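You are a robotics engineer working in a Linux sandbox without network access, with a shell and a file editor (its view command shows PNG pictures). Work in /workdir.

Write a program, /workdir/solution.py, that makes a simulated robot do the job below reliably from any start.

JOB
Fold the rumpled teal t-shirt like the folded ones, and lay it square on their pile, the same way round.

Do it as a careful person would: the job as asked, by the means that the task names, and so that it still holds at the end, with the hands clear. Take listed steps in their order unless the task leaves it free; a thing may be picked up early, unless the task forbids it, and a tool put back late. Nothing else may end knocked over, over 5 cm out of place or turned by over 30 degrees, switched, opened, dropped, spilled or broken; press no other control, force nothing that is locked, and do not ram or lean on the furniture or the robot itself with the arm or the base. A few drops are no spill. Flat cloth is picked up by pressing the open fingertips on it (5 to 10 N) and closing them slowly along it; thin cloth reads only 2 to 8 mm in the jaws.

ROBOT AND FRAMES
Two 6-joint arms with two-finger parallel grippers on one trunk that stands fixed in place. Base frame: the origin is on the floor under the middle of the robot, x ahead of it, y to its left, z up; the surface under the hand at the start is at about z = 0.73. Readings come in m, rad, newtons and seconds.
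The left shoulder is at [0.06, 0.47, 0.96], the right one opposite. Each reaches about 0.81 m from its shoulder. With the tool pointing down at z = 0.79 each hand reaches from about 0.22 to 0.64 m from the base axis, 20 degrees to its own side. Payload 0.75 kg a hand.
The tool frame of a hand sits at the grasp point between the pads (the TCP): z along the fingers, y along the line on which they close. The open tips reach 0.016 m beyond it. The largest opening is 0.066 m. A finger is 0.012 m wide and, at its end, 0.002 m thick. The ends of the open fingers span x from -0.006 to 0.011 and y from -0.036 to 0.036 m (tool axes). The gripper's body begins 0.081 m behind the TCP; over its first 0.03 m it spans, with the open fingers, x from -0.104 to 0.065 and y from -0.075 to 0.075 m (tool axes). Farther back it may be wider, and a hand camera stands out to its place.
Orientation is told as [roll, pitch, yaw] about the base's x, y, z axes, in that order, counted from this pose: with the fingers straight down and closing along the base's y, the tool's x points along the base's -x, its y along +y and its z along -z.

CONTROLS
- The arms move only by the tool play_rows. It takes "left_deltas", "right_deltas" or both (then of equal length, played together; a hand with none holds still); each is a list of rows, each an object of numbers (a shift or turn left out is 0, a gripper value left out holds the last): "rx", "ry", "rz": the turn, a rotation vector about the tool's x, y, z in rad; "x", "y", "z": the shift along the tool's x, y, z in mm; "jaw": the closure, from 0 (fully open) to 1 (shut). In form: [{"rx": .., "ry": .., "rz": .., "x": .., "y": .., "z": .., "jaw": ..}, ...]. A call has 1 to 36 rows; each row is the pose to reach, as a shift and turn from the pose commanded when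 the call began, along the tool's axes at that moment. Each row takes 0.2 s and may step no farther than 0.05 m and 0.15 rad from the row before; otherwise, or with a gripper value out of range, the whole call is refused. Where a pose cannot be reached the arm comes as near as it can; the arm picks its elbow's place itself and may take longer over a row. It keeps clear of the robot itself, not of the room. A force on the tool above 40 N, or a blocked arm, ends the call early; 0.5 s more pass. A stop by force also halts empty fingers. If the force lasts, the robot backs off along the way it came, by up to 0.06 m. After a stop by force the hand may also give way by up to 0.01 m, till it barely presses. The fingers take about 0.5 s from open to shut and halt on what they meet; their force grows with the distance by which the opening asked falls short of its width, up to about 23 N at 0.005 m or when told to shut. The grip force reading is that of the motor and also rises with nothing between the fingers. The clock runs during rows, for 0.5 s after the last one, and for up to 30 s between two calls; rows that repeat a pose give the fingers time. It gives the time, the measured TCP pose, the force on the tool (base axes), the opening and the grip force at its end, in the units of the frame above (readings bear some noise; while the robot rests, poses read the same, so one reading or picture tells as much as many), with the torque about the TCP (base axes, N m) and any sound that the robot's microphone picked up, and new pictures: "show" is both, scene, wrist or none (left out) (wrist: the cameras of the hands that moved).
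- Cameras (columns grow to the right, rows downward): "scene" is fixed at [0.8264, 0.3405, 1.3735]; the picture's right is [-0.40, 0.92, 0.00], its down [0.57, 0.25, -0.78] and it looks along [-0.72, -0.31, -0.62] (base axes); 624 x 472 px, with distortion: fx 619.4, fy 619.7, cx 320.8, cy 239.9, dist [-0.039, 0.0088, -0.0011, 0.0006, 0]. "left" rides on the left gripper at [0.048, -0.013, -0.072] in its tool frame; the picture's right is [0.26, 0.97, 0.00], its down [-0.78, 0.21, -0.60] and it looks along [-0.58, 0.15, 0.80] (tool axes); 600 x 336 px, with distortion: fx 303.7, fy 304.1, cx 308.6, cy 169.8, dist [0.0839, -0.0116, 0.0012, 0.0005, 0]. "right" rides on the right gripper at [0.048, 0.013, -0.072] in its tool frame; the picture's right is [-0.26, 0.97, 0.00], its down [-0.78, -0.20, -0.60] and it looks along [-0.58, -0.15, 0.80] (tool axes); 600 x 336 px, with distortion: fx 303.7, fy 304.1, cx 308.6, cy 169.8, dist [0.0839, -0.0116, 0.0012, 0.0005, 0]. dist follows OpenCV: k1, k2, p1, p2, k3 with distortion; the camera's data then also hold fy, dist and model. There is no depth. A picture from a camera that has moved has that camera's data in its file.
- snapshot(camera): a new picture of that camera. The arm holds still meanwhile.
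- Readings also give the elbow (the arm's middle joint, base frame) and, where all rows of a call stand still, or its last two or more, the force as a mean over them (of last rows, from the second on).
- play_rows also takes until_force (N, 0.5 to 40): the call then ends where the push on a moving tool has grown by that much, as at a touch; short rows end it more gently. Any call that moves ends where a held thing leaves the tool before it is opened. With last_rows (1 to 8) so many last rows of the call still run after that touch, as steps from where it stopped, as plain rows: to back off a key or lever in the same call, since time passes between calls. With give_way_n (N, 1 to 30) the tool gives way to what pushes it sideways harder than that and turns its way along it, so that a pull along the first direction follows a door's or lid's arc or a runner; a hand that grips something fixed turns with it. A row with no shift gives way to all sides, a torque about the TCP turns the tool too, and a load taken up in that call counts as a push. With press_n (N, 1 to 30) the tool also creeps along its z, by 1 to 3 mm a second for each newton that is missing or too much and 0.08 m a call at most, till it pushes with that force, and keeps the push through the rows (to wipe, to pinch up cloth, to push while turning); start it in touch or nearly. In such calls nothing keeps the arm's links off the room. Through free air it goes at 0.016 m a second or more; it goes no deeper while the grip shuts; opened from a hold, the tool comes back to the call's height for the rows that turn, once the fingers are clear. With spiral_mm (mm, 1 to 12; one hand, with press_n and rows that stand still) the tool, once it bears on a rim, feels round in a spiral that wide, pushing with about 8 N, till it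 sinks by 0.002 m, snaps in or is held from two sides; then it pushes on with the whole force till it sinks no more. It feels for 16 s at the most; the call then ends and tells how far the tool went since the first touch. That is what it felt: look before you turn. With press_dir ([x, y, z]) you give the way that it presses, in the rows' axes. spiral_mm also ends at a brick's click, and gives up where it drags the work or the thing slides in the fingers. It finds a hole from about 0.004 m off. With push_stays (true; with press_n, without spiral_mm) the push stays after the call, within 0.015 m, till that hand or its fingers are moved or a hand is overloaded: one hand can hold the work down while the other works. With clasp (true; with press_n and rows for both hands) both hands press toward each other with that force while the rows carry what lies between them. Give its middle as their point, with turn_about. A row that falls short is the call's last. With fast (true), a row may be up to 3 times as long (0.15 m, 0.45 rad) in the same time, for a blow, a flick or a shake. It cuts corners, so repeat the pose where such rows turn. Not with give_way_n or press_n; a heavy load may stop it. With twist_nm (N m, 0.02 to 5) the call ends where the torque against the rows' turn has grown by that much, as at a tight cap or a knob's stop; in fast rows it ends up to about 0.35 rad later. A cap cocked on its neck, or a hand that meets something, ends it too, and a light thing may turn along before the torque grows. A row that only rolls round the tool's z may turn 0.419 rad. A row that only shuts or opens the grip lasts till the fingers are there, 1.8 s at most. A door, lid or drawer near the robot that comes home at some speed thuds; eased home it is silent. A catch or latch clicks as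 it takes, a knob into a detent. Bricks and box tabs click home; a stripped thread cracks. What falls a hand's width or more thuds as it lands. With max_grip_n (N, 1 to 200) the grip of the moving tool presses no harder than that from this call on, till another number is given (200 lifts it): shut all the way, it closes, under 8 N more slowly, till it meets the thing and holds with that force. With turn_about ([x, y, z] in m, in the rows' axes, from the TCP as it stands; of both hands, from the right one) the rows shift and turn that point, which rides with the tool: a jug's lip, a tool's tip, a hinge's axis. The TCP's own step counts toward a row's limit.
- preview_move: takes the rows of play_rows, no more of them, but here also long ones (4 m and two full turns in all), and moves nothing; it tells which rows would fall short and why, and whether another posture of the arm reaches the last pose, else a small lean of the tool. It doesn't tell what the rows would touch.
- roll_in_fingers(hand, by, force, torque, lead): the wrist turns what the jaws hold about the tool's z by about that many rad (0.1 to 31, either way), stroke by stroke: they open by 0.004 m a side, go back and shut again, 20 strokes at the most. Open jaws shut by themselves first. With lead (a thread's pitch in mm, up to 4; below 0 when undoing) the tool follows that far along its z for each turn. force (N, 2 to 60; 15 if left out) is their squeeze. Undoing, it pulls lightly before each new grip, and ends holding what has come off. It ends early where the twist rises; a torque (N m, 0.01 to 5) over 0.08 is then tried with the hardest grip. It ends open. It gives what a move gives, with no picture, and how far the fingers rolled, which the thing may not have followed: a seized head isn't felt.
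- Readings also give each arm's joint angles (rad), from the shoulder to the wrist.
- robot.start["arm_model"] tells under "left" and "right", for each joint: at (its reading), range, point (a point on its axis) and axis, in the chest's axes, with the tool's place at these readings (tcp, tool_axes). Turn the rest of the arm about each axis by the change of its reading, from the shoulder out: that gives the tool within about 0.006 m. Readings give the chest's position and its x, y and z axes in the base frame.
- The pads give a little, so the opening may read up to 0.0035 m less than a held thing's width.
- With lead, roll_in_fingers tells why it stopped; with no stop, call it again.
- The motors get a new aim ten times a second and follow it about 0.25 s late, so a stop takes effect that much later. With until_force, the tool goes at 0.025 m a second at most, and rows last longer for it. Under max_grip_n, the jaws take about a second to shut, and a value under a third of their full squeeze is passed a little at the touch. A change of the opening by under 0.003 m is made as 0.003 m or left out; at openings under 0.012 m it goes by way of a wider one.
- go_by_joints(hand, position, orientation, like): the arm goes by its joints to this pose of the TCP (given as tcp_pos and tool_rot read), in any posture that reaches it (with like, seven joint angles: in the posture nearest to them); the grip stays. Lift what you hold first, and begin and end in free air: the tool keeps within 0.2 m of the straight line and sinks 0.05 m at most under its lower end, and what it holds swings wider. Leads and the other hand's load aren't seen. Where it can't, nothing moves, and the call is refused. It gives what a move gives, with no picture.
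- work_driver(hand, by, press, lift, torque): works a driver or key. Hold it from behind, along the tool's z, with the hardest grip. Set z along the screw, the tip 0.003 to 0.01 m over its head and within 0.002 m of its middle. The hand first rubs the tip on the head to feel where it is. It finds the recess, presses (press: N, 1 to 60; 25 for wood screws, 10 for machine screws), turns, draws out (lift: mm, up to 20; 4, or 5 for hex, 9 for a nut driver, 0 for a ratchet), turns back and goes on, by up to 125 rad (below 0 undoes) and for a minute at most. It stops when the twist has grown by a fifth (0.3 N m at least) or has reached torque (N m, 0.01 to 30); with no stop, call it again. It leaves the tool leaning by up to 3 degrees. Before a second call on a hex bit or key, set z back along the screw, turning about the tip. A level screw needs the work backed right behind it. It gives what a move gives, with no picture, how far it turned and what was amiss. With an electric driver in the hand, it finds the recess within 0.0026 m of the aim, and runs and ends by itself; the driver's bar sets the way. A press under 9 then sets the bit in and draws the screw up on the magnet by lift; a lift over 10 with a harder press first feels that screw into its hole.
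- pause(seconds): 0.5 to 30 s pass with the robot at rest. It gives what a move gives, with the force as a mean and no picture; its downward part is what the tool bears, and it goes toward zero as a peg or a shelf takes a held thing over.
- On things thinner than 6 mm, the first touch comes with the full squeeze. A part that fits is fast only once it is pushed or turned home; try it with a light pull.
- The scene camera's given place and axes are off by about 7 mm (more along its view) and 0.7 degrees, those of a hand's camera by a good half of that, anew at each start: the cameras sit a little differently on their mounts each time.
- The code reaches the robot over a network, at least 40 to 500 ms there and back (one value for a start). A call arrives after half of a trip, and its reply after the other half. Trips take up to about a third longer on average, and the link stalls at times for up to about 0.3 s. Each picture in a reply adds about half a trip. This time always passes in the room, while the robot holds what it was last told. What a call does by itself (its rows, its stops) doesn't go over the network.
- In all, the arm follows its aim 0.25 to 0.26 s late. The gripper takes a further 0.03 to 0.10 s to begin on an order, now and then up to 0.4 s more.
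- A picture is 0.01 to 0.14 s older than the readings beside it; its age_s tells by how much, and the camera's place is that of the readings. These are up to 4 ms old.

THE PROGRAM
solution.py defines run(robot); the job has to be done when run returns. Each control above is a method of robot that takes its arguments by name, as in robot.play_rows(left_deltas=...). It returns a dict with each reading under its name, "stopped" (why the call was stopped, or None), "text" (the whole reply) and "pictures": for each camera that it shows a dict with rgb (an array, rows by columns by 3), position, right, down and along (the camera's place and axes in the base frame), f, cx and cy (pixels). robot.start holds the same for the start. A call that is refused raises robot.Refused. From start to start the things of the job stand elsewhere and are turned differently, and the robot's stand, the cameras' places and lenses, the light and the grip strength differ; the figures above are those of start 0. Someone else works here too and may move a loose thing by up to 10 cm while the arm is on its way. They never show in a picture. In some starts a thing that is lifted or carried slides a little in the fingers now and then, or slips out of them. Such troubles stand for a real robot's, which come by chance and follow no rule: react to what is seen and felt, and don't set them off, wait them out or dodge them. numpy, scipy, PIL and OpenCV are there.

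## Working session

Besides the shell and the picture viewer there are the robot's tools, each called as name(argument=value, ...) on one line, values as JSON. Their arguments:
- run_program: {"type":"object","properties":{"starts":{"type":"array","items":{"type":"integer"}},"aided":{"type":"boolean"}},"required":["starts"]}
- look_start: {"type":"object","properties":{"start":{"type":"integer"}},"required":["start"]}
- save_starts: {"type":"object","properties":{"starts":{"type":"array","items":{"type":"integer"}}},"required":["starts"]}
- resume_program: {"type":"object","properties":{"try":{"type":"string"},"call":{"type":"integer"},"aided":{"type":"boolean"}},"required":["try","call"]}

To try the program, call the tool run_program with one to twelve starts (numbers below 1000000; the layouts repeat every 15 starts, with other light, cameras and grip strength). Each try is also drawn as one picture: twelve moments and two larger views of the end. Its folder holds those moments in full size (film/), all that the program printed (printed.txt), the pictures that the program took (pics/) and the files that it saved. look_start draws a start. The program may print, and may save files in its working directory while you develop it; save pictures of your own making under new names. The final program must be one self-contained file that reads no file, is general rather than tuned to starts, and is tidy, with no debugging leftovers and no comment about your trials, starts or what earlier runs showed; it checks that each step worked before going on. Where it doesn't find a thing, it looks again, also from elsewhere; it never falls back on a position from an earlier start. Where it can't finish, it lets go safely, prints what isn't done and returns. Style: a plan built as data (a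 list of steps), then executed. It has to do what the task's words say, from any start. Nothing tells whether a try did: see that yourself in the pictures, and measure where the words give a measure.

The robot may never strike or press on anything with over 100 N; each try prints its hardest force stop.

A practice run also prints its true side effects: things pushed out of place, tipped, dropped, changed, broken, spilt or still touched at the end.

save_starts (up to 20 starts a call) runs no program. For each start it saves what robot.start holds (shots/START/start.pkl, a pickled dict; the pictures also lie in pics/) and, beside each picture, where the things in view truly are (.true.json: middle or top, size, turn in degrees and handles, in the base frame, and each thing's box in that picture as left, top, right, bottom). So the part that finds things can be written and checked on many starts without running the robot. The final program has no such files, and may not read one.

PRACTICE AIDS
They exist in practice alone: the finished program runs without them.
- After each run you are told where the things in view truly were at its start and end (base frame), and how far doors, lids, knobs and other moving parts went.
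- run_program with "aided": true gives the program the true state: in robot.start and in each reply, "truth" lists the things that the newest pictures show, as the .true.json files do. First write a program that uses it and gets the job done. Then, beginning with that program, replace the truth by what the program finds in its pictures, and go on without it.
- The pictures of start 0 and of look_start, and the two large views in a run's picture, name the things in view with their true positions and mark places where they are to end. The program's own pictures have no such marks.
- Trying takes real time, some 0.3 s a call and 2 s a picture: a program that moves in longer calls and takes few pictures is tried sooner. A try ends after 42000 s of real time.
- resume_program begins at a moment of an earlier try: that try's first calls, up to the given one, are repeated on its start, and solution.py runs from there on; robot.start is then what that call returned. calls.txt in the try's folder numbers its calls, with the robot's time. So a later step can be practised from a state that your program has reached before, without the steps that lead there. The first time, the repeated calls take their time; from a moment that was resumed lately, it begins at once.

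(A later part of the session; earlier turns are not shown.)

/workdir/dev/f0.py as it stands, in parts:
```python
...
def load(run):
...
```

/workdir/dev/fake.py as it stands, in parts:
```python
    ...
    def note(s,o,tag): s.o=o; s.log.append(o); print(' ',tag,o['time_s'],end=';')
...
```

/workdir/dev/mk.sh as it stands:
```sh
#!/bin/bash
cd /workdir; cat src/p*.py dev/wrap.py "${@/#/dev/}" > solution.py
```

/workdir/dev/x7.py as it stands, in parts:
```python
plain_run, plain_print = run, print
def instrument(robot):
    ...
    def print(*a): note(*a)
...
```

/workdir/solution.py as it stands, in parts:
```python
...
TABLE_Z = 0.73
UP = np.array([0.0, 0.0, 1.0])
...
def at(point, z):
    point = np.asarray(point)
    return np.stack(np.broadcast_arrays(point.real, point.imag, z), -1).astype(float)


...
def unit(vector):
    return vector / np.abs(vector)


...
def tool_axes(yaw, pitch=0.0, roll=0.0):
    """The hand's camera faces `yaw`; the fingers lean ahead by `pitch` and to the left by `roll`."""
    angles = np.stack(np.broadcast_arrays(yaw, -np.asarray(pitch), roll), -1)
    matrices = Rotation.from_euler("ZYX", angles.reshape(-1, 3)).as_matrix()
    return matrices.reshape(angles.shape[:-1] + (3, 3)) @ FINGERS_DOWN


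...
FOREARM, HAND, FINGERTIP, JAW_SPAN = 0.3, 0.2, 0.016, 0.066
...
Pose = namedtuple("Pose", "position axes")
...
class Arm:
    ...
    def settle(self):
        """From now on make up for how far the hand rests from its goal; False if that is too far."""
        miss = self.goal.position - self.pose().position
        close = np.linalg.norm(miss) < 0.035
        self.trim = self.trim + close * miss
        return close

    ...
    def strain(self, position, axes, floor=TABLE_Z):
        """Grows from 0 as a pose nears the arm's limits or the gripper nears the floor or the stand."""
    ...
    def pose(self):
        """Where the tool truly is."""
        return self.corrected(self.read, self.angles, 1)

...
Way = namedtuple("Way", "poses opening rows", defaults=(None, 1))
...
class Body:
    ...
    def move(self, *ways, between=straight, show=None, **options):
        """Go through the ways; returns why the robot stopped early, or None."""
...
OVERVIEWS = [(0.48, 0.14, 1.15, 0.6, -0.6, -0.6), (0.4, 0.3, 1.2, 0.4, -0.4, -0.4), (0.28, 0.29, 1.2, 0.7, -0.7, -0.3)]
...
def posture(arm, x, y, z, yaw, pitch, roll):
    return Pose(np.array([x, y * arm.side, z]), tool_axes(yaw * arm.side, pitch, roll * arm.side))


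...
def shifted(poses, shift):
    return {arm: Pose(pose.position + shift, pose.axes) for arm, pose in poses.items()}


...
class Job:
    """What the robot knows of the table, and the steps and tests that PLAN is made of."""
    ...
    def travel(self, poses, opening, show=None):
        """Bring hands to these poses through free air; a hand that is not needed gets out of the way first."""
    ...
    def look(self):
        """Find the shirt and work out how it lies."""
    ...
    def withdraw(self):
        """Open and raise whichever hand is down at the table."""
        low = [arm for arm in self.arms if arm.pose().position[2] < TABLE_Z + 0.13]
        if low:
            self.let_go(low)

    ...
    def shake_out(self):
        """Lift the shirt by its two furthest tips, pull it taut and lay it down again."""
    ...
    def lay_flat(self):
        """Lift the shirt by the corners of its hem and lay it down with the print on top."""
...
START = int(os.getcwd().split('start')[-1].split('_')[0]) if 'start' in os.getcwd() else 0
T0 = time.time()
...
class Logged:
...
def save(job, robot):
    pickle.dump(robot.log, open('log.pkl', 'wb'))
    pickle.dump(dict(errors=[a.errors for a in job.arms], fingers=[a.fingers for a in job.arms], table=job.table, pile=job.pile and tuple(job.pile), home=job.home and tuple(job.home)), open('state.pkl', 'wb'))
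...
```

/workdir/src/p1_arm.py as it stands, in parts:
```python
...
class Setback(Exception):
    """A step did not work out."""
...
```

View /workdir/viz/a.png

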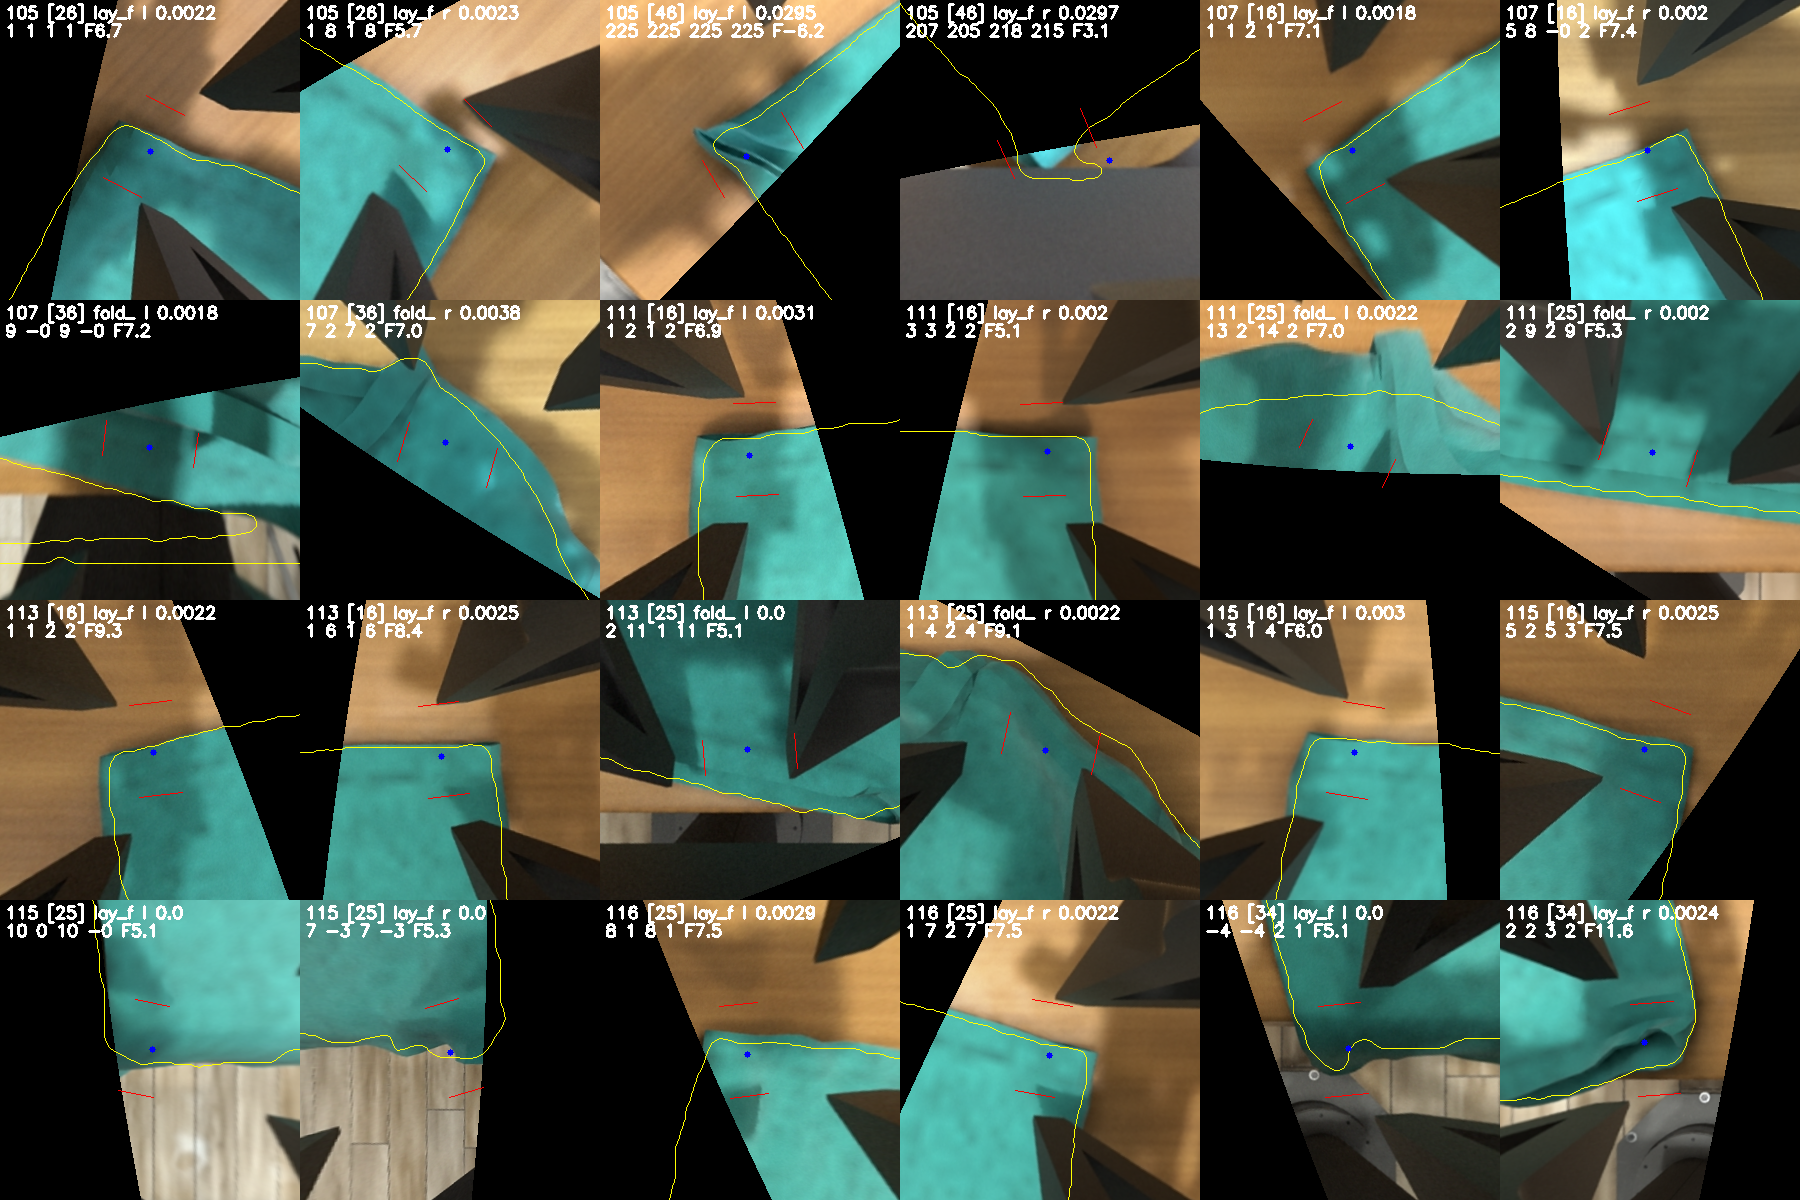

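```bash
cd /workdir; grep -n "press_n" dev/*.py | cut -c1-260; sed -n 1,60p dev/e7.py | cut -c1-220; head -c 1500 runs/018_start113/calls.txt; grep -n "fold_side\|halve" runs/018_start113/trace.txt | cut -c1-250
```

```text
dev/base0.py:79:                if o['stopped'] or 'press_n' in kw or 'until_force' in kw or any(k.startswith(h+' hand out') for k in o): s.sync(h)
dev/e3.py:21:        b.go({'left':(None,None,j0),'right':(None,None,j0),'n':3},{'left':(None,None,1),'right':(None,None,1),'n':5},tag='shut',show='wrist',press_n=7)
def main(b):
    rng=np.random.default_rng(1)
    view(b,l=(0.42,0.15,1.2),r=(0.42,-0.2,1.2))
    def draw(h):
        while True:
            p=A(rng.uniform(0.28,0.65),SIGN[h]*rng.uniform(0.16,0.45 if h=='right' else 0.3),rng.choice([0.93,0.93,1.0,1.1,1.2]))
            yaw=rng.uniform(-3,3); 
            R=tool(yaw,rng.uniform(0,0.7),rng.uniform(-3.2,3.2))
            al=R@A(-0.58,0.15*SIGN[h],0.8)
            g=p+al*(0.73-p[2])/al[2]
            if al[2]<-0.7 and strain(h,p,R)<0.3 and margin(h,p,R)>0.1 and 0.25<g[0]<0.7 and -0.45<g[1]<0.2 and (p-0.2*R[:,2])[1]*SIGN[h]>0.14: return p,R
    P={h:sorted([draw(h) for i in range(30)],key=lambda t:ik(h,*t)[5]) for h in HANDS}
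    for i in range(30):
        b.goj({h:P[h][i]+(0,) for h in HANDS},show='wrist',tag='cal',hold=1)
        if i%6==3:
            for k in (1,-1):
                Q={h:fk(h,ik(h,*P[h][i])+k*0.06*A(1,-1,1,1,1,1)) for h in HANDS}
                b.goj(Q,{h:P[h][i] for h in HANDS},show='wrist',tag='rep',hold=1)
    view(b,l=(0.42,0.15,1.2),r=(0.42,-0.2,1.2))
1 2.9 s play_rows
2 5.4 s play_rows
3 7.7 s play_rows
4 15.9 s play_rows
5 17.6 s play_rows
6 20.8 s play_rows
7 25.1 s play_rows
8 26.4 s play_rows
9 29.9 s play_rows
10 32.9 s play_rows
11 36.6 s play_rows
12 40.3 s play_rows
13 42.7 s play_rows
14 45.0 s play_rows
15 51.9 s play_rows
16 53.5 s play_rows
17 56.1 s play_rows
18 60.4 s play_rows
19 65.0 s play_rows
20 67.3 s play_rows
21 70.9 s play_rows
22 73.3 s play_rows
23 75.5 s play_rows
24 92.4 s play_rows
25 94.0 s play_rows
26 96.3 s play_rows
27 99.4 s play_rows
28 106.5 s play_rows
29 108.9 s play_rows
30 111.1 s play_rows
31 115.3 s play_rows
32 118.8 s play_rows
33 121.8 s play_rows
34 125.5 s play_rows
35 129.1 s play_rows
36 132.9 s play_rows
37 135.2 s play_rows
38 137.4 s play_rows
39 140.9 s play_rows
40 143.5 s play_rows
41 161.8 s play_rows
42 163.4 s play_rows
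43 166.7 s play_rows
44 171.7 s play_rows
45 175.6 s play_rows
46 178.2 s play_rows
47 184.4 s play_rows
48 186.8 s play_rows
49 189.0 s play_rows
50 195.8 s play_rows
51 197.6 s play_rows
52 204.7 s play_rows
53 206.8 s play_rows
54 209.2 s play_rows
55 212.3 s play_rows
56 217.6 s play_rows
57 220.0 s play_rows
58 222.4 s play_rows
59 230.4 s play_rows
60 232.1 s play_rows
61 235.8 s play_rows
62 239.2 s play_rows
63 241.9 s play_rows
64 244.6 s play_rows
65 249.3 s play_rows
66 251.7 s play_rows
67 253.9 s play_rows
68 260.9 s play_rows
69 262.6 s play_rows
70 265.0 s play_rows
71 268.7 s play_rows
72 270.0 s play_rows
73 273.6 s play_rows
74 27736:## fold_side
38:[24] fold_side n=32 t=92.4 real=1126 l:[ 0.213 -0.058  0.889] e=[ 3.796  2.793 -1.316] F=[-9.9, 21.1, -0.3] w=0.0338 r:[ 0.564 -0.14   0.888] e=[-1.135  0.361  4.775] F=[-19.2, -14.5, -1.2] w=0.0338
39:[25] fold_side n=4 t=94.0 real=1133 l:[ 0.213 -0.058  0.784] e=[3.17  1.111 0.426] F=[-1.6, 3.5, 3.1] w=0.0338 r:[ 0.564 -0.14   0.783] e=[ 0.637  2.753 10.872] F=[-0.8, -2.4, 3.6] w=0.0338 right left
40:[26] fold_side n=4 t=96.3 real=1171 l:[ 0.213 -0.058  0.749] e=[ 3.167  1.956 -0.299] F=[-9.9, 21.6, 5.1] w=0.0 r:[ 0.564 -0.14   0.748] e=[ 0.251  3.997 10.908] F=[-17.7, -13.0, 9.1] w=0.0022
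59:## fold_side
61:[41] fold_side n=31 t=161.8 real=1402 l:[ 0.217 -0.048  0.887] e=[ 1.604  1.035 -3.156] F=[-11.2, 20.9, -0.6] w=0.0353 r:[ 0.574 -0.134  0.887] e=[-3.965 -0.496  3.64 ] F=[-18.2, -14.2, -1.0] w=0.0349
62:[42] fold_side n=4 t=163.4 real=1408 l:[ 0.217 -0.048  0.782] e=[ 3.362 -1.744  2.111] F=[-1.1, 1.0, 3.5] w=0.0353 r:[ 0.574 -0.134  0.782] e=[-0.625  3.185  7.366] F=[-4.9, -3.0, 3.5] w=0.0349 right left
63:[43] fold_side n=4 t=166.7 real=1468 l:[ 0.217 -0.048  0.747] e=[ 3.424 -0.915  2.485] F=[-1.2, 1.8, 5.4] w=0.0018 r:[ 0.574 -0.134  0.747] e=[-1.003  3.225  8.905] F=[-13.8, -10.5, 8.1] w=0.0029
65:[44] fold_side n=20 t=171.7 real=1574 l:[0.611 0.313 1.09 ] e=[ 3.165 -4.128 -3.025] F=[-13.6, 6.5, -6.7] w=0.0018 r:[ 0.686 -0.068  1.081] e=[-3.48   1.148 -0.124] F=[-14.3, -11.7, 1.1] w=0.0029
66:[45] fold_side n=15 t=175.6 real=1663 l:[0.294 0.244 0.763] e=[ 6.625 -1.156  6.398] F=[1.8, -3.7, 3.5] w=0.0018 r:[ 0.372 -0.129  0.764] e=[ 2.045 -0.548 -3.033] F=[6.8, 12.0, -4.8] w=0.0029
68:[46] fold_side n=6 t=178.2 real=1702 l:[0.279 0.241 0.903] e=[ 1.349  2.285 -8.761] F=[0.6, 1.2, -6.5] w=0.0299 r:[ 0.357 -0.132  0.904] e=[ -0.392  -4.633 -11.511] F=[-0.3, -1.9, -6.4] w=0.0299
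87:## halve
89:[59] halve n=16 t=230.4 real=2278 l:[0.504 0.081 0.886] e=[1.958 0.925 3.405] F=[-18.4, 14.5, -1.8] w=0.0346 r:[0.346 0.048 0.887] e=[-0.428 -4.987  4.621] F=[-6.0, -17.1, 0.0] w=0.0346
90:[60] halve n=4 t=232.1 real=2285 l:[0.504 0.081 0.781] e=[ 3.761 -0.437  8.003] F=[4.0, -2.2, 3.6] w=0.0346 r:[0.346 0.048 0.782] e=[ 0.547  4.548 13.125] F=[1.8, 4.1, 3.5] w=0.0346 right left
91:[61] halve n=4 t=235.8 real=2450 l:[0.504 0.081 0.746] e=[ 3.43  -1.186  9.73 ] F=[-3.1, 2.7, 8.4] w=0.0014 r:[0.346 0.048 0.747] e=[ 2.745  5.988 16.811] F=[-4.6, -9.8, 8.9] w=0.0032
93:[62] halve n=13 t=239.2 real=2525 l:[0.604 0.117 0.998] e=[  0.12    1.411 -15.117] F=[-8.1, 4.2, -3.6] w=0.0014 r:[ 0.509 -0.019  0.998] e=[ -2.014  -2.433 -19.177] F=[1.8, 1.7, -3.3] w=0.0029
94:[63] halve n=9 t=241.9 real=2575 l:[0.415 0.255 0.771] e=[ 4.234 -3.075  6.953] F=[0.8, -0.6, 3.4] w=0.0014 r:[0.317 0.121 0.769] e=[ 5.329 -2.939  5.704] F=[-4.2, -12.5, 4.3] w=0.0029
96:[64] halve n=6 t=244.6 real=2622 l:[0.403 0.264 0.911] e=[ -3.989   1.921 -12.244] F=[-0.2, -0.2, -6.7] w=0.0302 r:[0.304 0.13  0.909] e=[  1.204  -3.187 -22.294] F=[0.3, -3.6, -6.4] w=0.0299
197:## Not done: shake_out; lay_flat; fold_side; tuck_side; halve; draw_pile; stack; return_pile
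```

```bash
cd /workdir; cat dev/e3.py | cut -c1-240; for r in runs/006_start17 runs/006_start2 runs/007_start17 runs/007_start2 runs/007_start32 runs/008_start2; do echo == $r; ls $r | tr '\n' ' '; grep -h -i "shut\|press" $r/printed.txt $r/trace.txt 2>/dev/null | cut -c1-300 | head -4; done
```

```text
def view(b,l=(0.42,0.15,1.2),r=(0.42,-0.2,1.2),show='both'):
    pl=A(*l); pr=A(*r)
    return b.goj({'left':(pl,lookdown('left',pl,True)),'right':(pr,lookdown('right',pr,True))},show=show,tag='view')
def main(b):
    V=START//15
    t=b.shirt(); c=A(*t['centre']); oc=np.array(t['own_corners'])
    u=oc[2]-oc[3]; u[2]=0; u/=np.linalg.norm(u); v=A(-u[1],u[0],0); c[2]=TABLE+0.016
    G={'right':c+0.101*u+0.003*v,'left':c-0.092*u-0.029*v}
    R={h:tool(radial(h,G[h]),0.3,radial(h,G[h])) for h in HANDS}
    Z=A(0,0,1); j0=[0.3,0.3,0.3,0.5,0,0][V]
    b.goj({h:(G[h]+0.12*Z,R[h],j0) for h in HANDS},tag='hover')
    b.go({h:(G[h]+0.04*Z,R[h]) for h in HANDS},tag='hover',show='wrist')
    if V in(0,3,4):
        b.go({h:(G[h]-0.02*Z,R[h]) for h in HANDS},tag='down',step=0.02)
        b.go({'left':(None,None,1),'right':(None,None,1),'n':4},tag='shut',show='wrist')
    elif V==1:
        b.go({h:(G[h]-0.005*Z,R[h]) for h in HANDS},tag='down',step=0.02)
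        b.go({'left':(None,None,1),'right':(None,None,1),'n':1},tag='shut',show='wrist')
    else:
        b.go({h:(G[h]+0.0*Z,R[h]) for h in HANDS},tag='down',step=0.02)
        b.go({'left':(None,None,j0),'right':(None,None,j0),'n':3},{'left':(None,None,1),'right':(None,None,1),'n':5},tag='shut',show='wrist',press_n=7)
    yc=-0.1
    def hold(x,z,w,tilt):
        return {h:(A(x,yc+SIGN[h]*w/2,z),tool(radial(h,A(x,yc+SIGN[h]*w/2,z)),tilt,radial(h,A(x,yc+SIGN[h]*w/2,z)))) for h in HANDS}
    b.go(hold(0.35,1.0,0.25,0.5),hold(0.35,1.2,0.36,0.9),tag='lift',show='both')
    W=[0.42,0.45,0.48,0.42,0.45,0.48][V]
    b.go(hold(0.35,1.2,W,0.9),tag='spread',show='both',step=0.02)
    say(V,b.shirt(),b.o['left_gripper_width'],b.o['right_gripper_width'])
    b.go(hold(0.66,1.2,W,1.2),hold(0.6,1.03,W,1.0),hold(0.27,0.77,W,0.3),tag='lay',show='scene')
    b.go({'left':(None,None,0),'right':(None,None,0),'n':1},hold(0.3,0.9,W+0.05,0.3),tag='open')
    view(b)
    say(V,b.shirt(),time.time()-b.t0)
== runs/006_start17
calls.txt film film.png log.pkl pics printed.txt solution.py trace.txt [4] shut t=6.8 real=103 l:[0.272 0.053 0.757] e=[ 3.178 -7.71  16.   ] F=[-4.0, 5.5, 13.6] w=0.0043 r:[ 0.372 -0.102  0.749] e=[4.215 5.695 7.5  ] F=[-3.5, -2.3, 5.5] w=0.004
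== runs/006_start2
calls.txt film film.png log.pkl pics printed.txt solution.py trace.txt [4] shut t=5.9 real=64 l:[0.276 0.043 0.759] e=[  7.178 -17.31   32.7  ] F=[-2.1, 0.9, 2.7] w=0.0334 r:[ 0.376 -0.107  0.748] e=[ 8.015  1.295 21.7  ] F=[0.8, 0.3, 4.6] w=0.0333 stopped:stopped in row 1 (right hand): the force on the tool passed its limit at 46 N (the readings are from after the sto
== runs/007_start17
calls.txt film film.png log.pkl pics printed.txt solution.py trace.txt == runs/007_start2
calls.txt film film.png log.pkl pics printed.txt solution.py trace.txt == runs/007_start32
calls.txt film film.png log.pkl pics printed.txt solution.py trace.txt == runs/008_start2
calls.txt film film.png log.pkl pics printed.txt solution.py trace.txt 
```

```bash
cd /workdir; cut -c1-330 runs/006_start32/trace.txt | head -8; cut -c1-330 runs/006_start2/trace.txt | head -6; python3 - <<'E'
import pickle
log=pickle.load(open('/workdir/runs/006_start32/log.pkl','rb'))
print(log[4]['text'][:1500])
log=pickle.load(open('/workdir/runs/016_start107/log.pkl','rb'))
for o in log:
    if 'press' in o.get('text',''): print(o['text'][:900]); break
E
ls runs/018_start113/pics | head; ls runs/018_start113/film; grep -c . runs/018_start113/trace.txt
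```

```text
[1] hover t=2.5 real=5 l:[0.272 0.06  0.871] e=[ 2.878 -0.51   5.1  ] F=[2.1, -3.5, 3.6] w=0.046 r:[ 0.369 -0.105  0.874] e=[0.415 2.795 7.5  ] F=[0.1, 0.8, 5.4] w=0.046
[2] hover t=3.5 real=10 l:[0.271 0.057 0.794] e=[ 2.278 -2.91   8.1  ] F=[1.8, -1.3, 3.5] w=0.046 r:[ 0.367 -0.105  0.792] e=[-0.885  3.295  6.3  ] F=[2.0, 0.9, 4.4] w=0.046
[3] down t=4.9 real=28 l:[0.271 0.055 0.758] e=[ 2.378 -5.11  12.   ] F=[-1.0, 3.7, 12.9] w=0.0458 r:[ 0.366 -0.106  0.75 ] e=[-2.085  2.395  3.9  ] F=[-5.5, -5.5, 4.7] w=0.046
[4] shut t=9.5 real=173 l:[0.271 0.054 0.757] e=[ 1.778 -6.71  11.5  ] F=[-4.8, 7.1, 10.1] w=0.0044 r:[ 0.371 -0.099  0.748] e=[3.215 9.495 2.2  ] F=[-2.8, -3.2, 11.4] w=0.0036
[5] lift t=12.6 real=271 l:[0.354 0.071 1.17 ] e=[  3.7  -9.  -29.8] F=[-1.0, -1.6, -5.4] w=0.0042 r:[ 0.355 -0.271  1.18 ] e=[  4.8   8.9 -20. ] F=[1.6, 2.2, -5.2] w=0.0036
[6] spread t=14.1 real=324 l:[0.349 0.123 1.179] e=[ -0.9 -17.2 -21.2] F=[6.1, -18.0, 6.7] w=0.0042 r:[ 0.355 -0.324  1.19 ] e=[ 4.7 16.5 -9.8] F=[5.5, 12.7, 5.6] w=0.0036
  !! unreachable right [ 0.27 -0.34  0.77] [ 0.554  0.143  2.707  3.142  0.009 -3.142]
[7] lay t=19.6 real=511 l:[0.275 0.127 0.774] e=[  5.1 -13.4   3.7] F=[1.4, -15.2, 1.8] w=0.004 r:[ 0.28  -0.329  0.779] e=[10.4 11.4  8.6] F=[3.9, 15.0, 7.3] w=0.0038 right hand out of reach, approached as far as the arm can:row 22 (row 22: the arm can't take that pose from this posture; short by 0.01 m and 0.017 rad)
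[1] hover t=2.4 real=5 l:[0.271 0.059 0.873] e=[ 2.478 -1.51   7.3  ] F=[2.0, -1.8, 5.1] w=0.046 r:[ 0.371 -0.107  0.875] e=[3.015 1.195 8.6  ] F=[0.2, 0.8, 4.0] w=0.046
[2] hover t=3.4 real=10 l:[0.27  0.057 0.795] e=[ 1.578 -3.61   9.4  ] F=[1.3, -2.4, 4.5] w=0.046 r:[ 0.373 -0.105  0.795] e=[4.615 2.995 9.5  ] F=[1.8, 0.5, 3.3] w=0.046
[3] down t=5.0 real=36 l:[0.277 0.045 0.758] e=[  8.278 -15.11   31.8  ] F=[-7.4, 11.9, 31.8] w=0.0458 r:[ 0.373 -0.106  0.748] e=[ 4.815  2.495 21.5  ] F=[-11.2, -12.9, 31.1] w=0.0462
[4] shut t=5.9 real=64 l:[0.276 0.043 0.759] e=[  7.178 -17.31   32.7  ] F=[-2.1, 0.9, 2.7] w=0.0334 r:[ 0.376 -0.107  0.748] e=[ 8.015  1.295 21.7  ] F=[0.8, 0.3, 4.6] w=0.0333 stopped:stopped in row 1 (right hand): the force on the tool passed its limit at 46 N (the readings are from after the stop); the commanded pose is now 
[5] lift t=9.0 real=167 l:[0.35  0.077 1.185] e=[ -0.2  -2.6 -14.7] F=[-0.5, -0.4, -6.9] w=0.0047 r:[ 0.352 -0.279  1.191] e=[ 1.9  1.5 -9.3] F=[1.2, 2.1, -5.2] w=0.0 stops so far:1, the hardest at 46 N
[6] spread t=10.2 real=203 l:[0.35  0.106 1.194] e=[ 0.  -4.2 -5.7] F=[7.3, -7.4, 3.9] w=0.0047 r:[ 0.353 -0.311  1.198] e=[ 3.1 -0.6 -2.3] F=[6.2, 5.0, 4.6] w=0.0 stops so far:1, the hardest at 46 N
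time_s: 9.5
left_tcp_pos: [0.2705, 0.0536, 0.7575]
left_tool_rot: [0.002, -0.329, -1.103]
left_ft_force: [-4.8, 7.1, 10.1]
left_mean force: [-2.41, 3.06, 11.05]
left_moment: [-0.21, -0.16, -0.03]
left_gripper_width: 0.0044
left_grasp_force: 27.0
left_joint angles: [1.103, 0.574, 0.0, 1.883, -0.005, 0.356, 0.003]
left_elbow: [0.156, 0.2802, 1.1791]
right_tcp_pos: [0.3715, -0.0986, 0.7482]
right_tool_rot: [0.009, -0.326, 0.859]
right_ft_force: [-2.8, -3.2, 11.4]
right_mean force: [-6.3, -7.92, 11.14]
right_moment: [-0.22, 0.31, -0.08]
right_gripper_width: 0.0036
right_grasp_force: 27.9
right_joint angles: [0.871, 0.637, 0.0, 1.798, 0.012, 0.38, 0.0]
right_elbow: [0.206, -0.2969, 1.1658]
left joints allow a turn about the tool's z of: [1.571, -2.967]
right joints allow a turn about the tool's z of: [2.967, -2.967]
chest position: [-0.0003, -0.0001, 0.96]
chest axes: [[1.0, 0.0, 0.0002], [0.0, 1.0, 0.0], [-0.0002, 0.0, 1.0]]
000_left.json
000_left.png
000_right.json
000_right.png
000_scene.json
000_scene.png
001_left.json
001_left.png
001_right.json
001_right.png
00_0s.png
01_25s.png
02_60s.png
03_92s.png
04_115s.png
05_137s.png
06_196s.png
07_232s.png
08_277s.png
09_333s.png
10_416s.png
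11_474s.png
198
```

View /workdir/runs/018_start111/film.png

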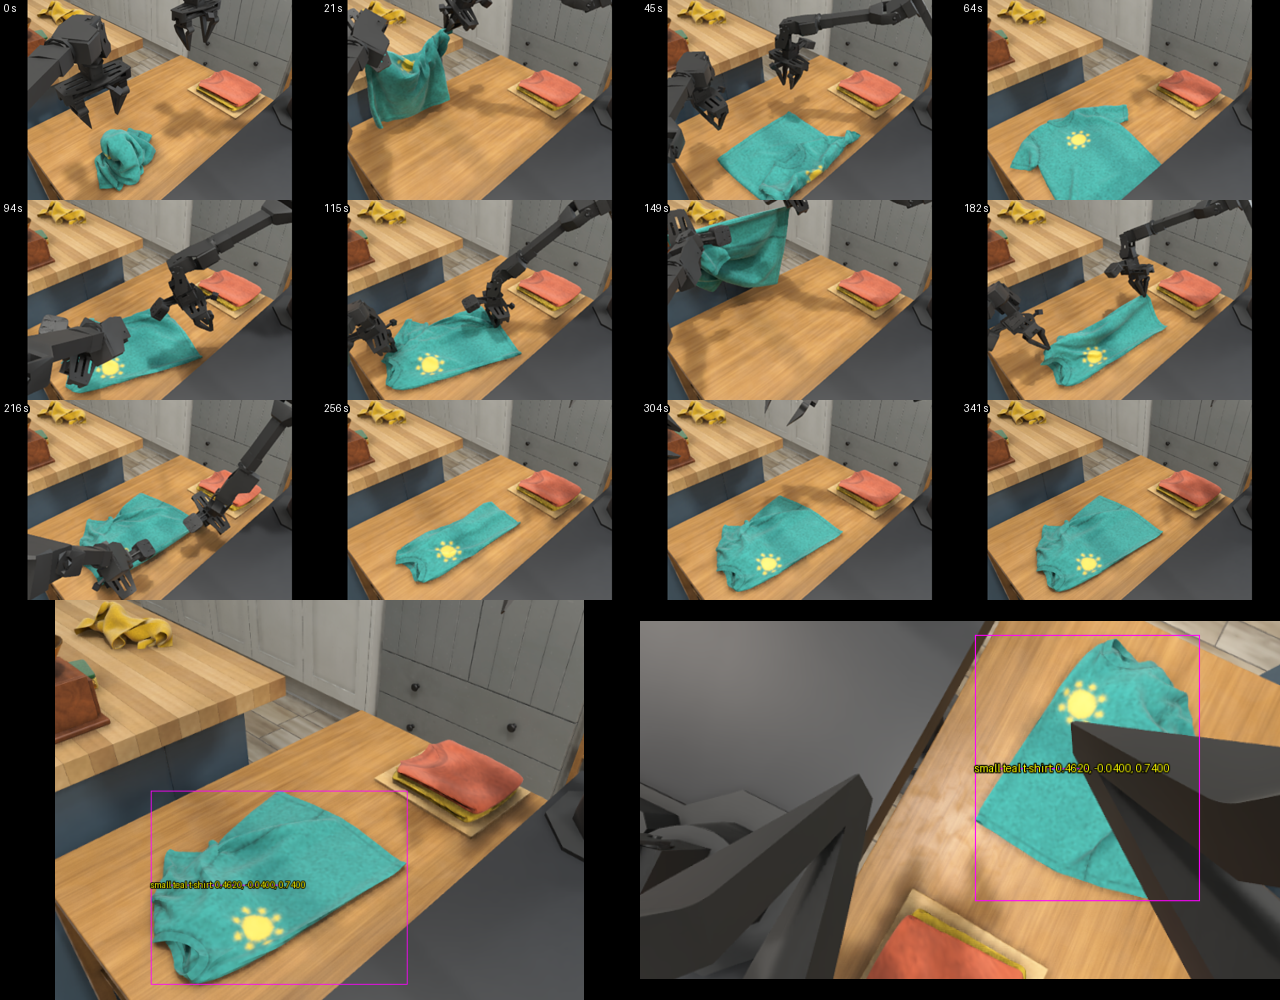

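```bash
cd /workdir; cat > dev/x8.py <<'E'
def vary(): pass
def trial(job, robot, rng, k):
    hem = job.hem; way = unit(hem[-1] - hem[0]); inward = 1j * way; mid = (hem[0] + hem[-1]) / 2
    straddle = k % 4 == 3; rows = int(rng.choice([1, 5])); poses = {}; P = {}
    for arm in job.arms:
        depth = rng.choice([-0.001, 0.004, 0.008, 0.012]); pitch = rng.choice([0.15, 0.4, 0.7]); opening = rng.choice([0.025, 0.035, 0.05])
        p = mid + way * np.sign(way.imag) * arm.side * 0.09; p = hem[np.abs(hem - p).argmin()] + inward * (0.005 if straddle else 0.02)
        best = []
        for extra in (0, 0.15, 0.3, 0.45):
            for f in (1, -1):
                axes = tool_axes(np.angle(-f * arm.side * way * np.sign(way.imag)), f * (pitch + extra)) if straddle else tool_axes(np.angle(f * inward), -f * (pitch + extra))
                pos = at(p, TABLE_Z + 0.008 * abs(axes[2, 0])) - FINGERTIP * axes[:, 2]
                best.append((arm.strain(pos, axes) + 3 * extra + 0.5 * (f < 0), pitch + extra, Pose(pos, axes)))
        c, pitch, poses[arm] = min(best, key=lambda t: t[0]); P[arm] = (depth, pitch, opening)
    body = job.body; robot.tag = 'trial'
    job.travel(shifted(poses, 0.12 * UP), 0.035)
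    body.move(*[Way({a: Pose(poses[a].position + 0.075 * UP, poses[a].axes) for a in poses}, None)], )
    for a in poses: a.opening = P[a][2]
    body.move(Way(shifted(poses, 0.03 * UP), rows=3))
    for a in poses: a.settle()
    deep = {a: Pose(poses[a].position - P[a][0] * UP, poses[a].axes) for a in poses}
    body.move(Way(shifted(poses, 0.008 * UP)), Way(deep, rows=2), Way(deep), Way(deep, 0.0, rows))
    F = [robot.log[-1][a.name + '_ft_force'][2] for a in poses]; Z = [1000 * (a.pose().position[2] - poses[a].position[2]) for a in poses]; st = robot.log[-1]['stopped']
    robot.tag = 'lifted'
    body.move(Way(shifted(poses, at(0.01 * inward, 0.065))), show='both')
    robot.log[-1]['trial'] = {a.name: dict(depth=P[a][0], pitch=P[a][1], opening=P[a][2], rows=rows, straddle=straddle, F=f, z=z, w=a.width) for a, f, z in zip(poses, F, Z)}
    note(k, robot.log[-1]['trial'], st); robot.tag = 'trial'
    down = shifted(poses, at(-0.004 * inward, 0.012))
    body.move(Way(down), Way(down, 0.03), Way(shifted(poses, 0.13 * UP)))
def run(robot):
    global FLATTEN
    robot = Logged(robot); instrument(robot); job = Job(robot); rng = np.random.default_rng(START)
    try:
        job.look(); job.shake_out(); job.look()
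        for k in range(12):
            if time.time() - T0 > 50 * 60 or job.hem is None: break
            try: trial(job, robot, rng, k)
            except Setback as e: note('setback', e); job.withdraw()
            robot.tag = 'between'; job.travel({arm: posture(arm, *OVERVIEWS[-1]) for arm in job.arms}, JAW_SPAN)
            if k % 3 == 2: job.look()
        job.look()
        tail = [(0.04, 0.05), (0.0, 0.02)]
        FLATTEN = FLATTEN._replace(way={107: [(0.27, 0.47), (0.40, 0.47), (0.30, 0.34)], 110: [(0.22, 0.47), (0.35, 0.47), (0.27, 0.32)], 111: [(0.24, 0.46), (0.37, 0.46), (0.30, 0.35)],
             113: [(0.20, 0.46), (0.33, 0.46), (0.28, 0.33)], 114: [(0.19, 0.47), (0.365, 0.45), (0.29, 0.35)], 115: [(0.22, 0.46), (0.35, 0.45), (0.29, 0.35)]}[START] + tail)
        job.lay_flat(); job.look()
    except Exception: note(traceback.format_exc()[-900:]); plain_print('CRASH')
    finally: save(job, robot)
E
sh dev/mk.sh x7.py x8.py 2>/dev/null; bash dev/mk.sh x7.py x8.py; tail -5 solution.py; cat dev/g3.py; cat dev/fake.py | head -70
```

```text
        FLATTEN = FLATTEN._replace(way={107: [(0.27, 0.47), (0.40, 0.47), (0.30, 0.34)], 110: [(0.22, 0.47), (0.35, 0.47), (0.27, 0.32)], 111: [(0.24, 0.46), (0.37, 0.46), (0.30, 0.35)],
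             113: [(0.20, 0.46), (0.33, 0.46), (0.28, 0.33)], 114: [(0.19, 0.47), (0.365, 0.45), (0.29, 0.35)], 115: [(0.22, 0.46), (0.35, 0.45), (0.29, 0.35)]}[START] + tail)
        job.lay_flat(); job.look()
    except Exception: note(traceback.format_exc()[-900:]); plain_print('CRASH')
    finally: save(job, robot)
# dry run of solution.py's run() from a logged call; pictures are stale
import sys,os,pickle,numpy as np
sys.path.insert(0,'/workdir/dev'); from dry import Fake
run,call=sys.argv[1],int(sys.argv[2])
d='/tmp/x_start'+run.split('start')[1]; os.makedirs(d,exist_ok=True); os.chdir(d); os.system('rm -f trace.txt notes.txt')
g={}; exec(open('/workdir/solution.py').read(),g)
log=pickle.load(open(f'/workdir/runs/{run}/log.pkl','rb'))
f=Fake(g,log[call]); f.Refused=type('Refused',(Exception,),{})
g['Cloth'].has_moved=lambda s,v:False
# serve the logged pictures for the overviews
L=[i for i,o in enumerate(log) if o.get('tag')=='look' and o.get('pictures')]; V=g['Job'].views_from
def views_from(job,postures):
    out=V(job,postures)
    if postures is g['OVERVIEWS'] and len(L)>=3:
        out=[]
        for i in L[:3]:
            for a in job.arms: a.take_reading(log[i]); out.append(g['View'](a,log[i]['pictures'][a.name]))
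        del L[:3]
        job.body.move(g['Way']({a:a.goal for a in job.arms}))
    return out
g['Job'].views_from=views_from
v=g['vary']
def vary(): v(); g['MOST_STEPS']=int(sys.argv[3])
g['vary']=vary
g['run'](f); print('bad',f.bad); os.system('cat notes.txt')
# dry run of solution.py against an ideal arm (no cloth); prints reach warnings
import sys,pickle,os,numpy as np
src=open('/workdir/solution.py').read()
for st in map(int,sys.argv[1:]):
    g={}; exec(src,g); g['START']=st; print('== start',st)
    Rot=g['Rot']
    class F:
        Refused=Exception
        def __init__(s):
            s.start=pickle.load(open(f'/workdir/shots/{st%15}/start.pkl','rb'))
            import json; s.truth=json.load(open(f'/workdir/shots/{st%15}/pics/000_scene.true.json'))['things']; s.start['truth']=s.truth
            s.p={h:(np.array(s.start[h+'_tcp_pos']),g['rpy'](s.start[h+'_tool_rot'])) for h in ('left','right')}; s.t=0; s.n=0
        def reply(s):
            o=dict(s.start); o['time_s']=round(s.t,1)
            for h,(p,R) in s.p.items(): o[h+'_tcp_pos']=list(p); o[h+'_tool_rot']=list(Rot.from_matrix(R@g['DOWN']).as_euler('xyz'))
            if s.n>3 and os.path.exists('fake_truth.py'): o['truth']=eval(open('fake_truth.py').read())
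            return {k:v for k,v in o.items() if k!='arm_model'}
        def snapshot(s,camera): return s.reply()
        def play_rows(s,**k):
            s.n+=1
            for h in s.p:
                rows=k.get(h+'_deltas')
                if not rows: continue
                p0,R0=s.p[h]; last=s.p[h]; ql=g['ik'](h,*last)
                for i,r in enumerate(rows):
                    p=p0+R0@np.array([r[a] for a in 'xyz'])/1000; R=R0@g['rotv']([r['r'+a] for a in 'xyz'])
                    lim=3 if k.get('fast') else 1
                    if np.linalg.norm(p-last[0])>0.05*lim or Rot.from_matrix(last[1].T@R).magnitude()>0.15*lim: print('   REFUSED',h,i)
                    q=g['ik'](h,p,R)
                    if q is None or g['margin'](h,p,R)<0 or (ql is not None and abs(q-ql).max()>0.5): print('   BAD row',h,i,p,q)
                    last=(p,R); ql=q
                s.p[h]=last; n=len(rows)
            s.t+=0.2*n+0.7
            return s.reply()
    g['Bot'].save=lambda s:None
    def note(s,o,tag): s.o=o; s.log.append(o); print(' ',tag,o['time_s'],end=';')
    g['Bot'].note=note
    g['run'](F())
```

```bash
cd /workdir; timeout 500 python3 dev/g3.py 018_start111 0 3 2>&1 | cut -c1-330 | tail -30
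```

```text
Setback: the hands cannot get at the shirt

   BAD row right 5 [ 0.189 -0.085  0.877] [ 1.18  0.07  2.35  1.37  0.14 -1.61] 0.287
   BAD row left 1 [ 0.276 -0.151  0.792] [-1.42  1.24  0.52  0.69  1.18 -1.38] 0.598
   BAD row left 2 [ 0.276 -0.151  0.778] [-1.42  1.26  0.52  0.7   1.16 -1.4 ] 0.598
   BAD row left 0 [ 0.276 -0.149  0.758] [-1.42  1.3   0.52  0.71  1.13 -1.42] 0.598
   BAD row left 1 [ 0.276 -0.149  0.751] [-1.42  1.31  0.52  0.72  1.12 -1.43] 0.598
   BAD row left 2 [ 0.276 -0.148  0.743] [-1.42  1.32  0.52  0.72  1.11 -1.44] 0.598
   BAD row left 3 [ 0.276 -0.148  0.743] [-1.42  1.32  0.52  0.72  1.11 -1.44] 0.598
   BAD row left 4 [ 0.276 -0.148  0.743] [-1.42  1.32  0.52  0.72  1.11 -1.44] 0.598
   BAD row left 5 [ 0.276 -0.148  0.743] [-1.42  1.32  0.52  0.72  1.11 -1.44] 0.598
   BAD row left 6 [ 0.276 -0.148  0.743] [-1.42  1.32  0.52  0.72  1.11 -1.44] 0.598
   BAD row left 7 [ 0.276 -0.148  0.743] [-1.42  1.32  0.52  0.72  1.11 -1.44] 0.598
   BAD row left 8 [ 0.276 -0.148  0.743] [-1.42  1.32  0.52  0.72  1.11 -1.44] 0.598
   BAD row left 0 [ 0.278 -0.15   0.777] [-1.41  1.26  0.52  0.7   1.15 -1.39] 0.598
   BAD row left 0 [ 0.277 -0.151  0.786] [-1.41  1.25  0.52  0.7   1.17 -1.38] 0.598
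   BAD row left 1 [ 0.275 -0.15   0.762] [-1.42  1.29  0.52  0.71  1.14 -1.42] 0.598
   BAD row left 2 [ 0.275 -0.15   0.762] [-1.42  1.29  0.52  0.71  1.14 -1.42] 0.598
   BAD row left 3 [ 0.275 -0.151  0.798] [-1.42  1.23  0.52  0.69  1.18 -1.37] 0.598
   BAD row left 2 [ 0.297 -0.178  0.776] [-1.09  1.22  0.61 -0.62  0.87  1.04] 0.593
   BAD row right 1 [ 0.465 -0.2    0.744] [ 0.74  1.23  0.7  -0.39  1.78  2.57] 0.587
   BAD row right 2 [ 0.465 -0.2    0.736] [ 0.74  1.25  0.69 -0.39  1.77  2.57] 0.587
   BAD row right 3 [ 0.465 -0.2    0.736] [ 0.74  1.25  0.69 -0.39  1.77  2.57] 0.587
   BAD row right 4 [ 0.465 -0.2    0.736] [ 0.74  1.25  0.69 -0.39  1.77  2.57] 0.587
   BAD row right 5 [ 0.465 -0.2    0.736] [ 0.74  1.25  0.69 -0.39  1.77  2.57] 0.587
   BAD row right 6 [ 0.465 -0.2    0.736] [ 0.74  1.25  0.69 -0.39  1.77  2.57] 0.587
   BAD row right 7 [ 0.465 -0.2    0.736] [ 0.74  1.25  0.69 -0.39  1.77  2.57] 0.587
   BAD row right 8 [ 0.465 -0.2    0.736] [ 0.74  1.25  0.69 -0.39  1.77  2.57] 0.587
CRASH
bad 26
```

```bash
cd /workdir; python3 - <<'E'
s=open('dev/x8.py').read()
s=s.replace("P[arm] = (depth, pitch, opening)\n","P[arm] = (depth, pitch, opening)\n        if c > 6: raise Setback(f'trial out of reach {c}')\n")
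open('dev/x8.py','w').write(s)
E
bash dev/mk.sh x7.py x8.py; timeout 500 python3 dev/g3.py 018_start111 0 3 2>&1 | cut -c1-400 | grep -v "^ *File\|^ *[~^]" | head -32
```

```text
  [4] 0min A 0.027
    cost 0.3 [0.4 +0.01j 0.27-0.05j] [105.  90.]
    grip [0.003, 0.003]
    span 0.44
    held [0.003, 0.003]
  [16] 0min A 0.090 hem
0 {'left': {'depth': np.float64(-0.001), 'pitch': np.float64(0.7), 'opening': np.float64(0.025), 'rows': 1, 'straddle': False, 'F': 1.1, 'z': np.float64(0.9994689637289333), 'w': 0.003}, 'right': {'depth': np.float64(0.008), 'pitch': np.float64(0.4), 'opening': np.float64(0.035), 'rows': 1, 'straddle': False, 'F': 0.5, 'z': np.float64(-7.983496739806917), 'w': 0.003}} None
1 {'left': {'depth': np.float64(0.012), 'pitch': np.float64(0.7), 'opening': np.float64(0.05), 'rows': 5, 'straddle': False, 'F': 1.1, 'z': np.float64(-11.999504371888015), 'w': 0.003}, 'right': {'depth': np.float64(-0.001), 'pitch': np.float64(0.15), 'opening': np.float64(0.05), 'rows': 5, 'straddle': False, 'F': 0.5, 'z': np.float64(1.0042917501459359), 'w': 0.003}} None
2 {'left': {'depth': np.float64(0.012), 'pitch': np.float64(0.15), 'opening': np.float64(0.025), 'rows': 1, 'straddle': False, 'F': 1.1, 'z': np.float64(-12.000621378606912), 'w': 0.003}, 'right': {'depth': np.float64(0.004), 'pitch': np.float64(0.15), 'opening': np.float64(0.035), 'rows': 1, 'straddle': False, 'F': 0.5, 'z': np.float64(-3.9941598002091183), 'w': 0.003}} None
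  [43] 0min A 0.141 hem L 0.420 half 0.178 0.142 unev 0.063 0.079 skew 0.12
setback trial out of reach 24.115084254392553
4 {'left': {'depth': np.float64(0.012), 'pitch': np.float64(0.4), 'opening': np.float64(0.05), 'rows': 1, 'straddle': False, 'F': 1.1, 'z': np.float64(-12.0003422680538), 'w': 0.003}, 'right': {'depth': np.float64(0.004), 'pitch': np.float64(0.55), 'opening': np.float64(0.05), 'rows': 1, 'straddle': False, 'F': 0.5, 'z': np.float64(-3.9966166140449344), 'w': 0.003}} None
5 {'left': {'depth': np.float64(0.004), 'pitch': np.float64(0.4), 'opening': np.float64(0.035), 'rows': 1, 'straddle': False, 'F': 1.1, 'z': np.float64(-4.000260445403914), 'w': 0.003}, 'right': {'depth': np.float64(-0.001), 'pitch': np.float64(0.7), 'opening': np.float64(0.035), 'rows': 1, 'straddle': False, 'F': 0.5, 'z': np.float64(1.001815188983346), 'w': 0.003}} None
  [62] 0min A 0.102 hem L 0.415 half 0.083 0.185 unev 0.004 0.034 skew 0.17
6 {'left': {'depth': np.float64(0.004), 'pitch': np.float64(0.7), 'opening': np.float64(0.025), 'rows': 1, 'straddle': False, 'F': 1.1, 'z': np.float64(-3.9996229825914886), 'w': 0.003}, 'right': {'depth': np.float64(0.008), 'pitch': np.float64(0.15), 'opening': np.float64(0.05), 'rows': 1, 'straddle': False, 'F': 0.5, 'z': np.float64(-7.993083461710793), 'w': 0.003}} None
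setback trial out of reach 49.35322058356549
8 {'left': {'depth': np.float64(0.012), 'pitch': np.float64(0.6), 'opening': np.float64(0.025), 'rows': 5, 'straddle': False, 'F': 1.1, 'z': np.float64(-11.999690032004295), 'w': 0.003}, 'right': {'depth': np.float64(0.004), 'pitch': np.float64(0.15), 'opening': np.float64(0.035), 'rows': 5, 'straddle': False, 'F': 0.5, 'z': np.float64(-3.994511969970027), 'w': 0.003}} None
  [81] 0min A 0.069 L 0.423 half 0.078 0.087 unev 0.008 0.012 skew 0.15
  [85] 0min A 0.105 hem L 0.413 half 0.086 0.194 unev 0.003 0.037 skew 0.23
    cost 303.9 [0.46-0.26j 0.26+0.01j] [-175.   78.]
    grip [0.035, 0.035]
Traceback (most recent call last):
Setback: the hands cannot get at the shirt

CRASH
bad 0
```

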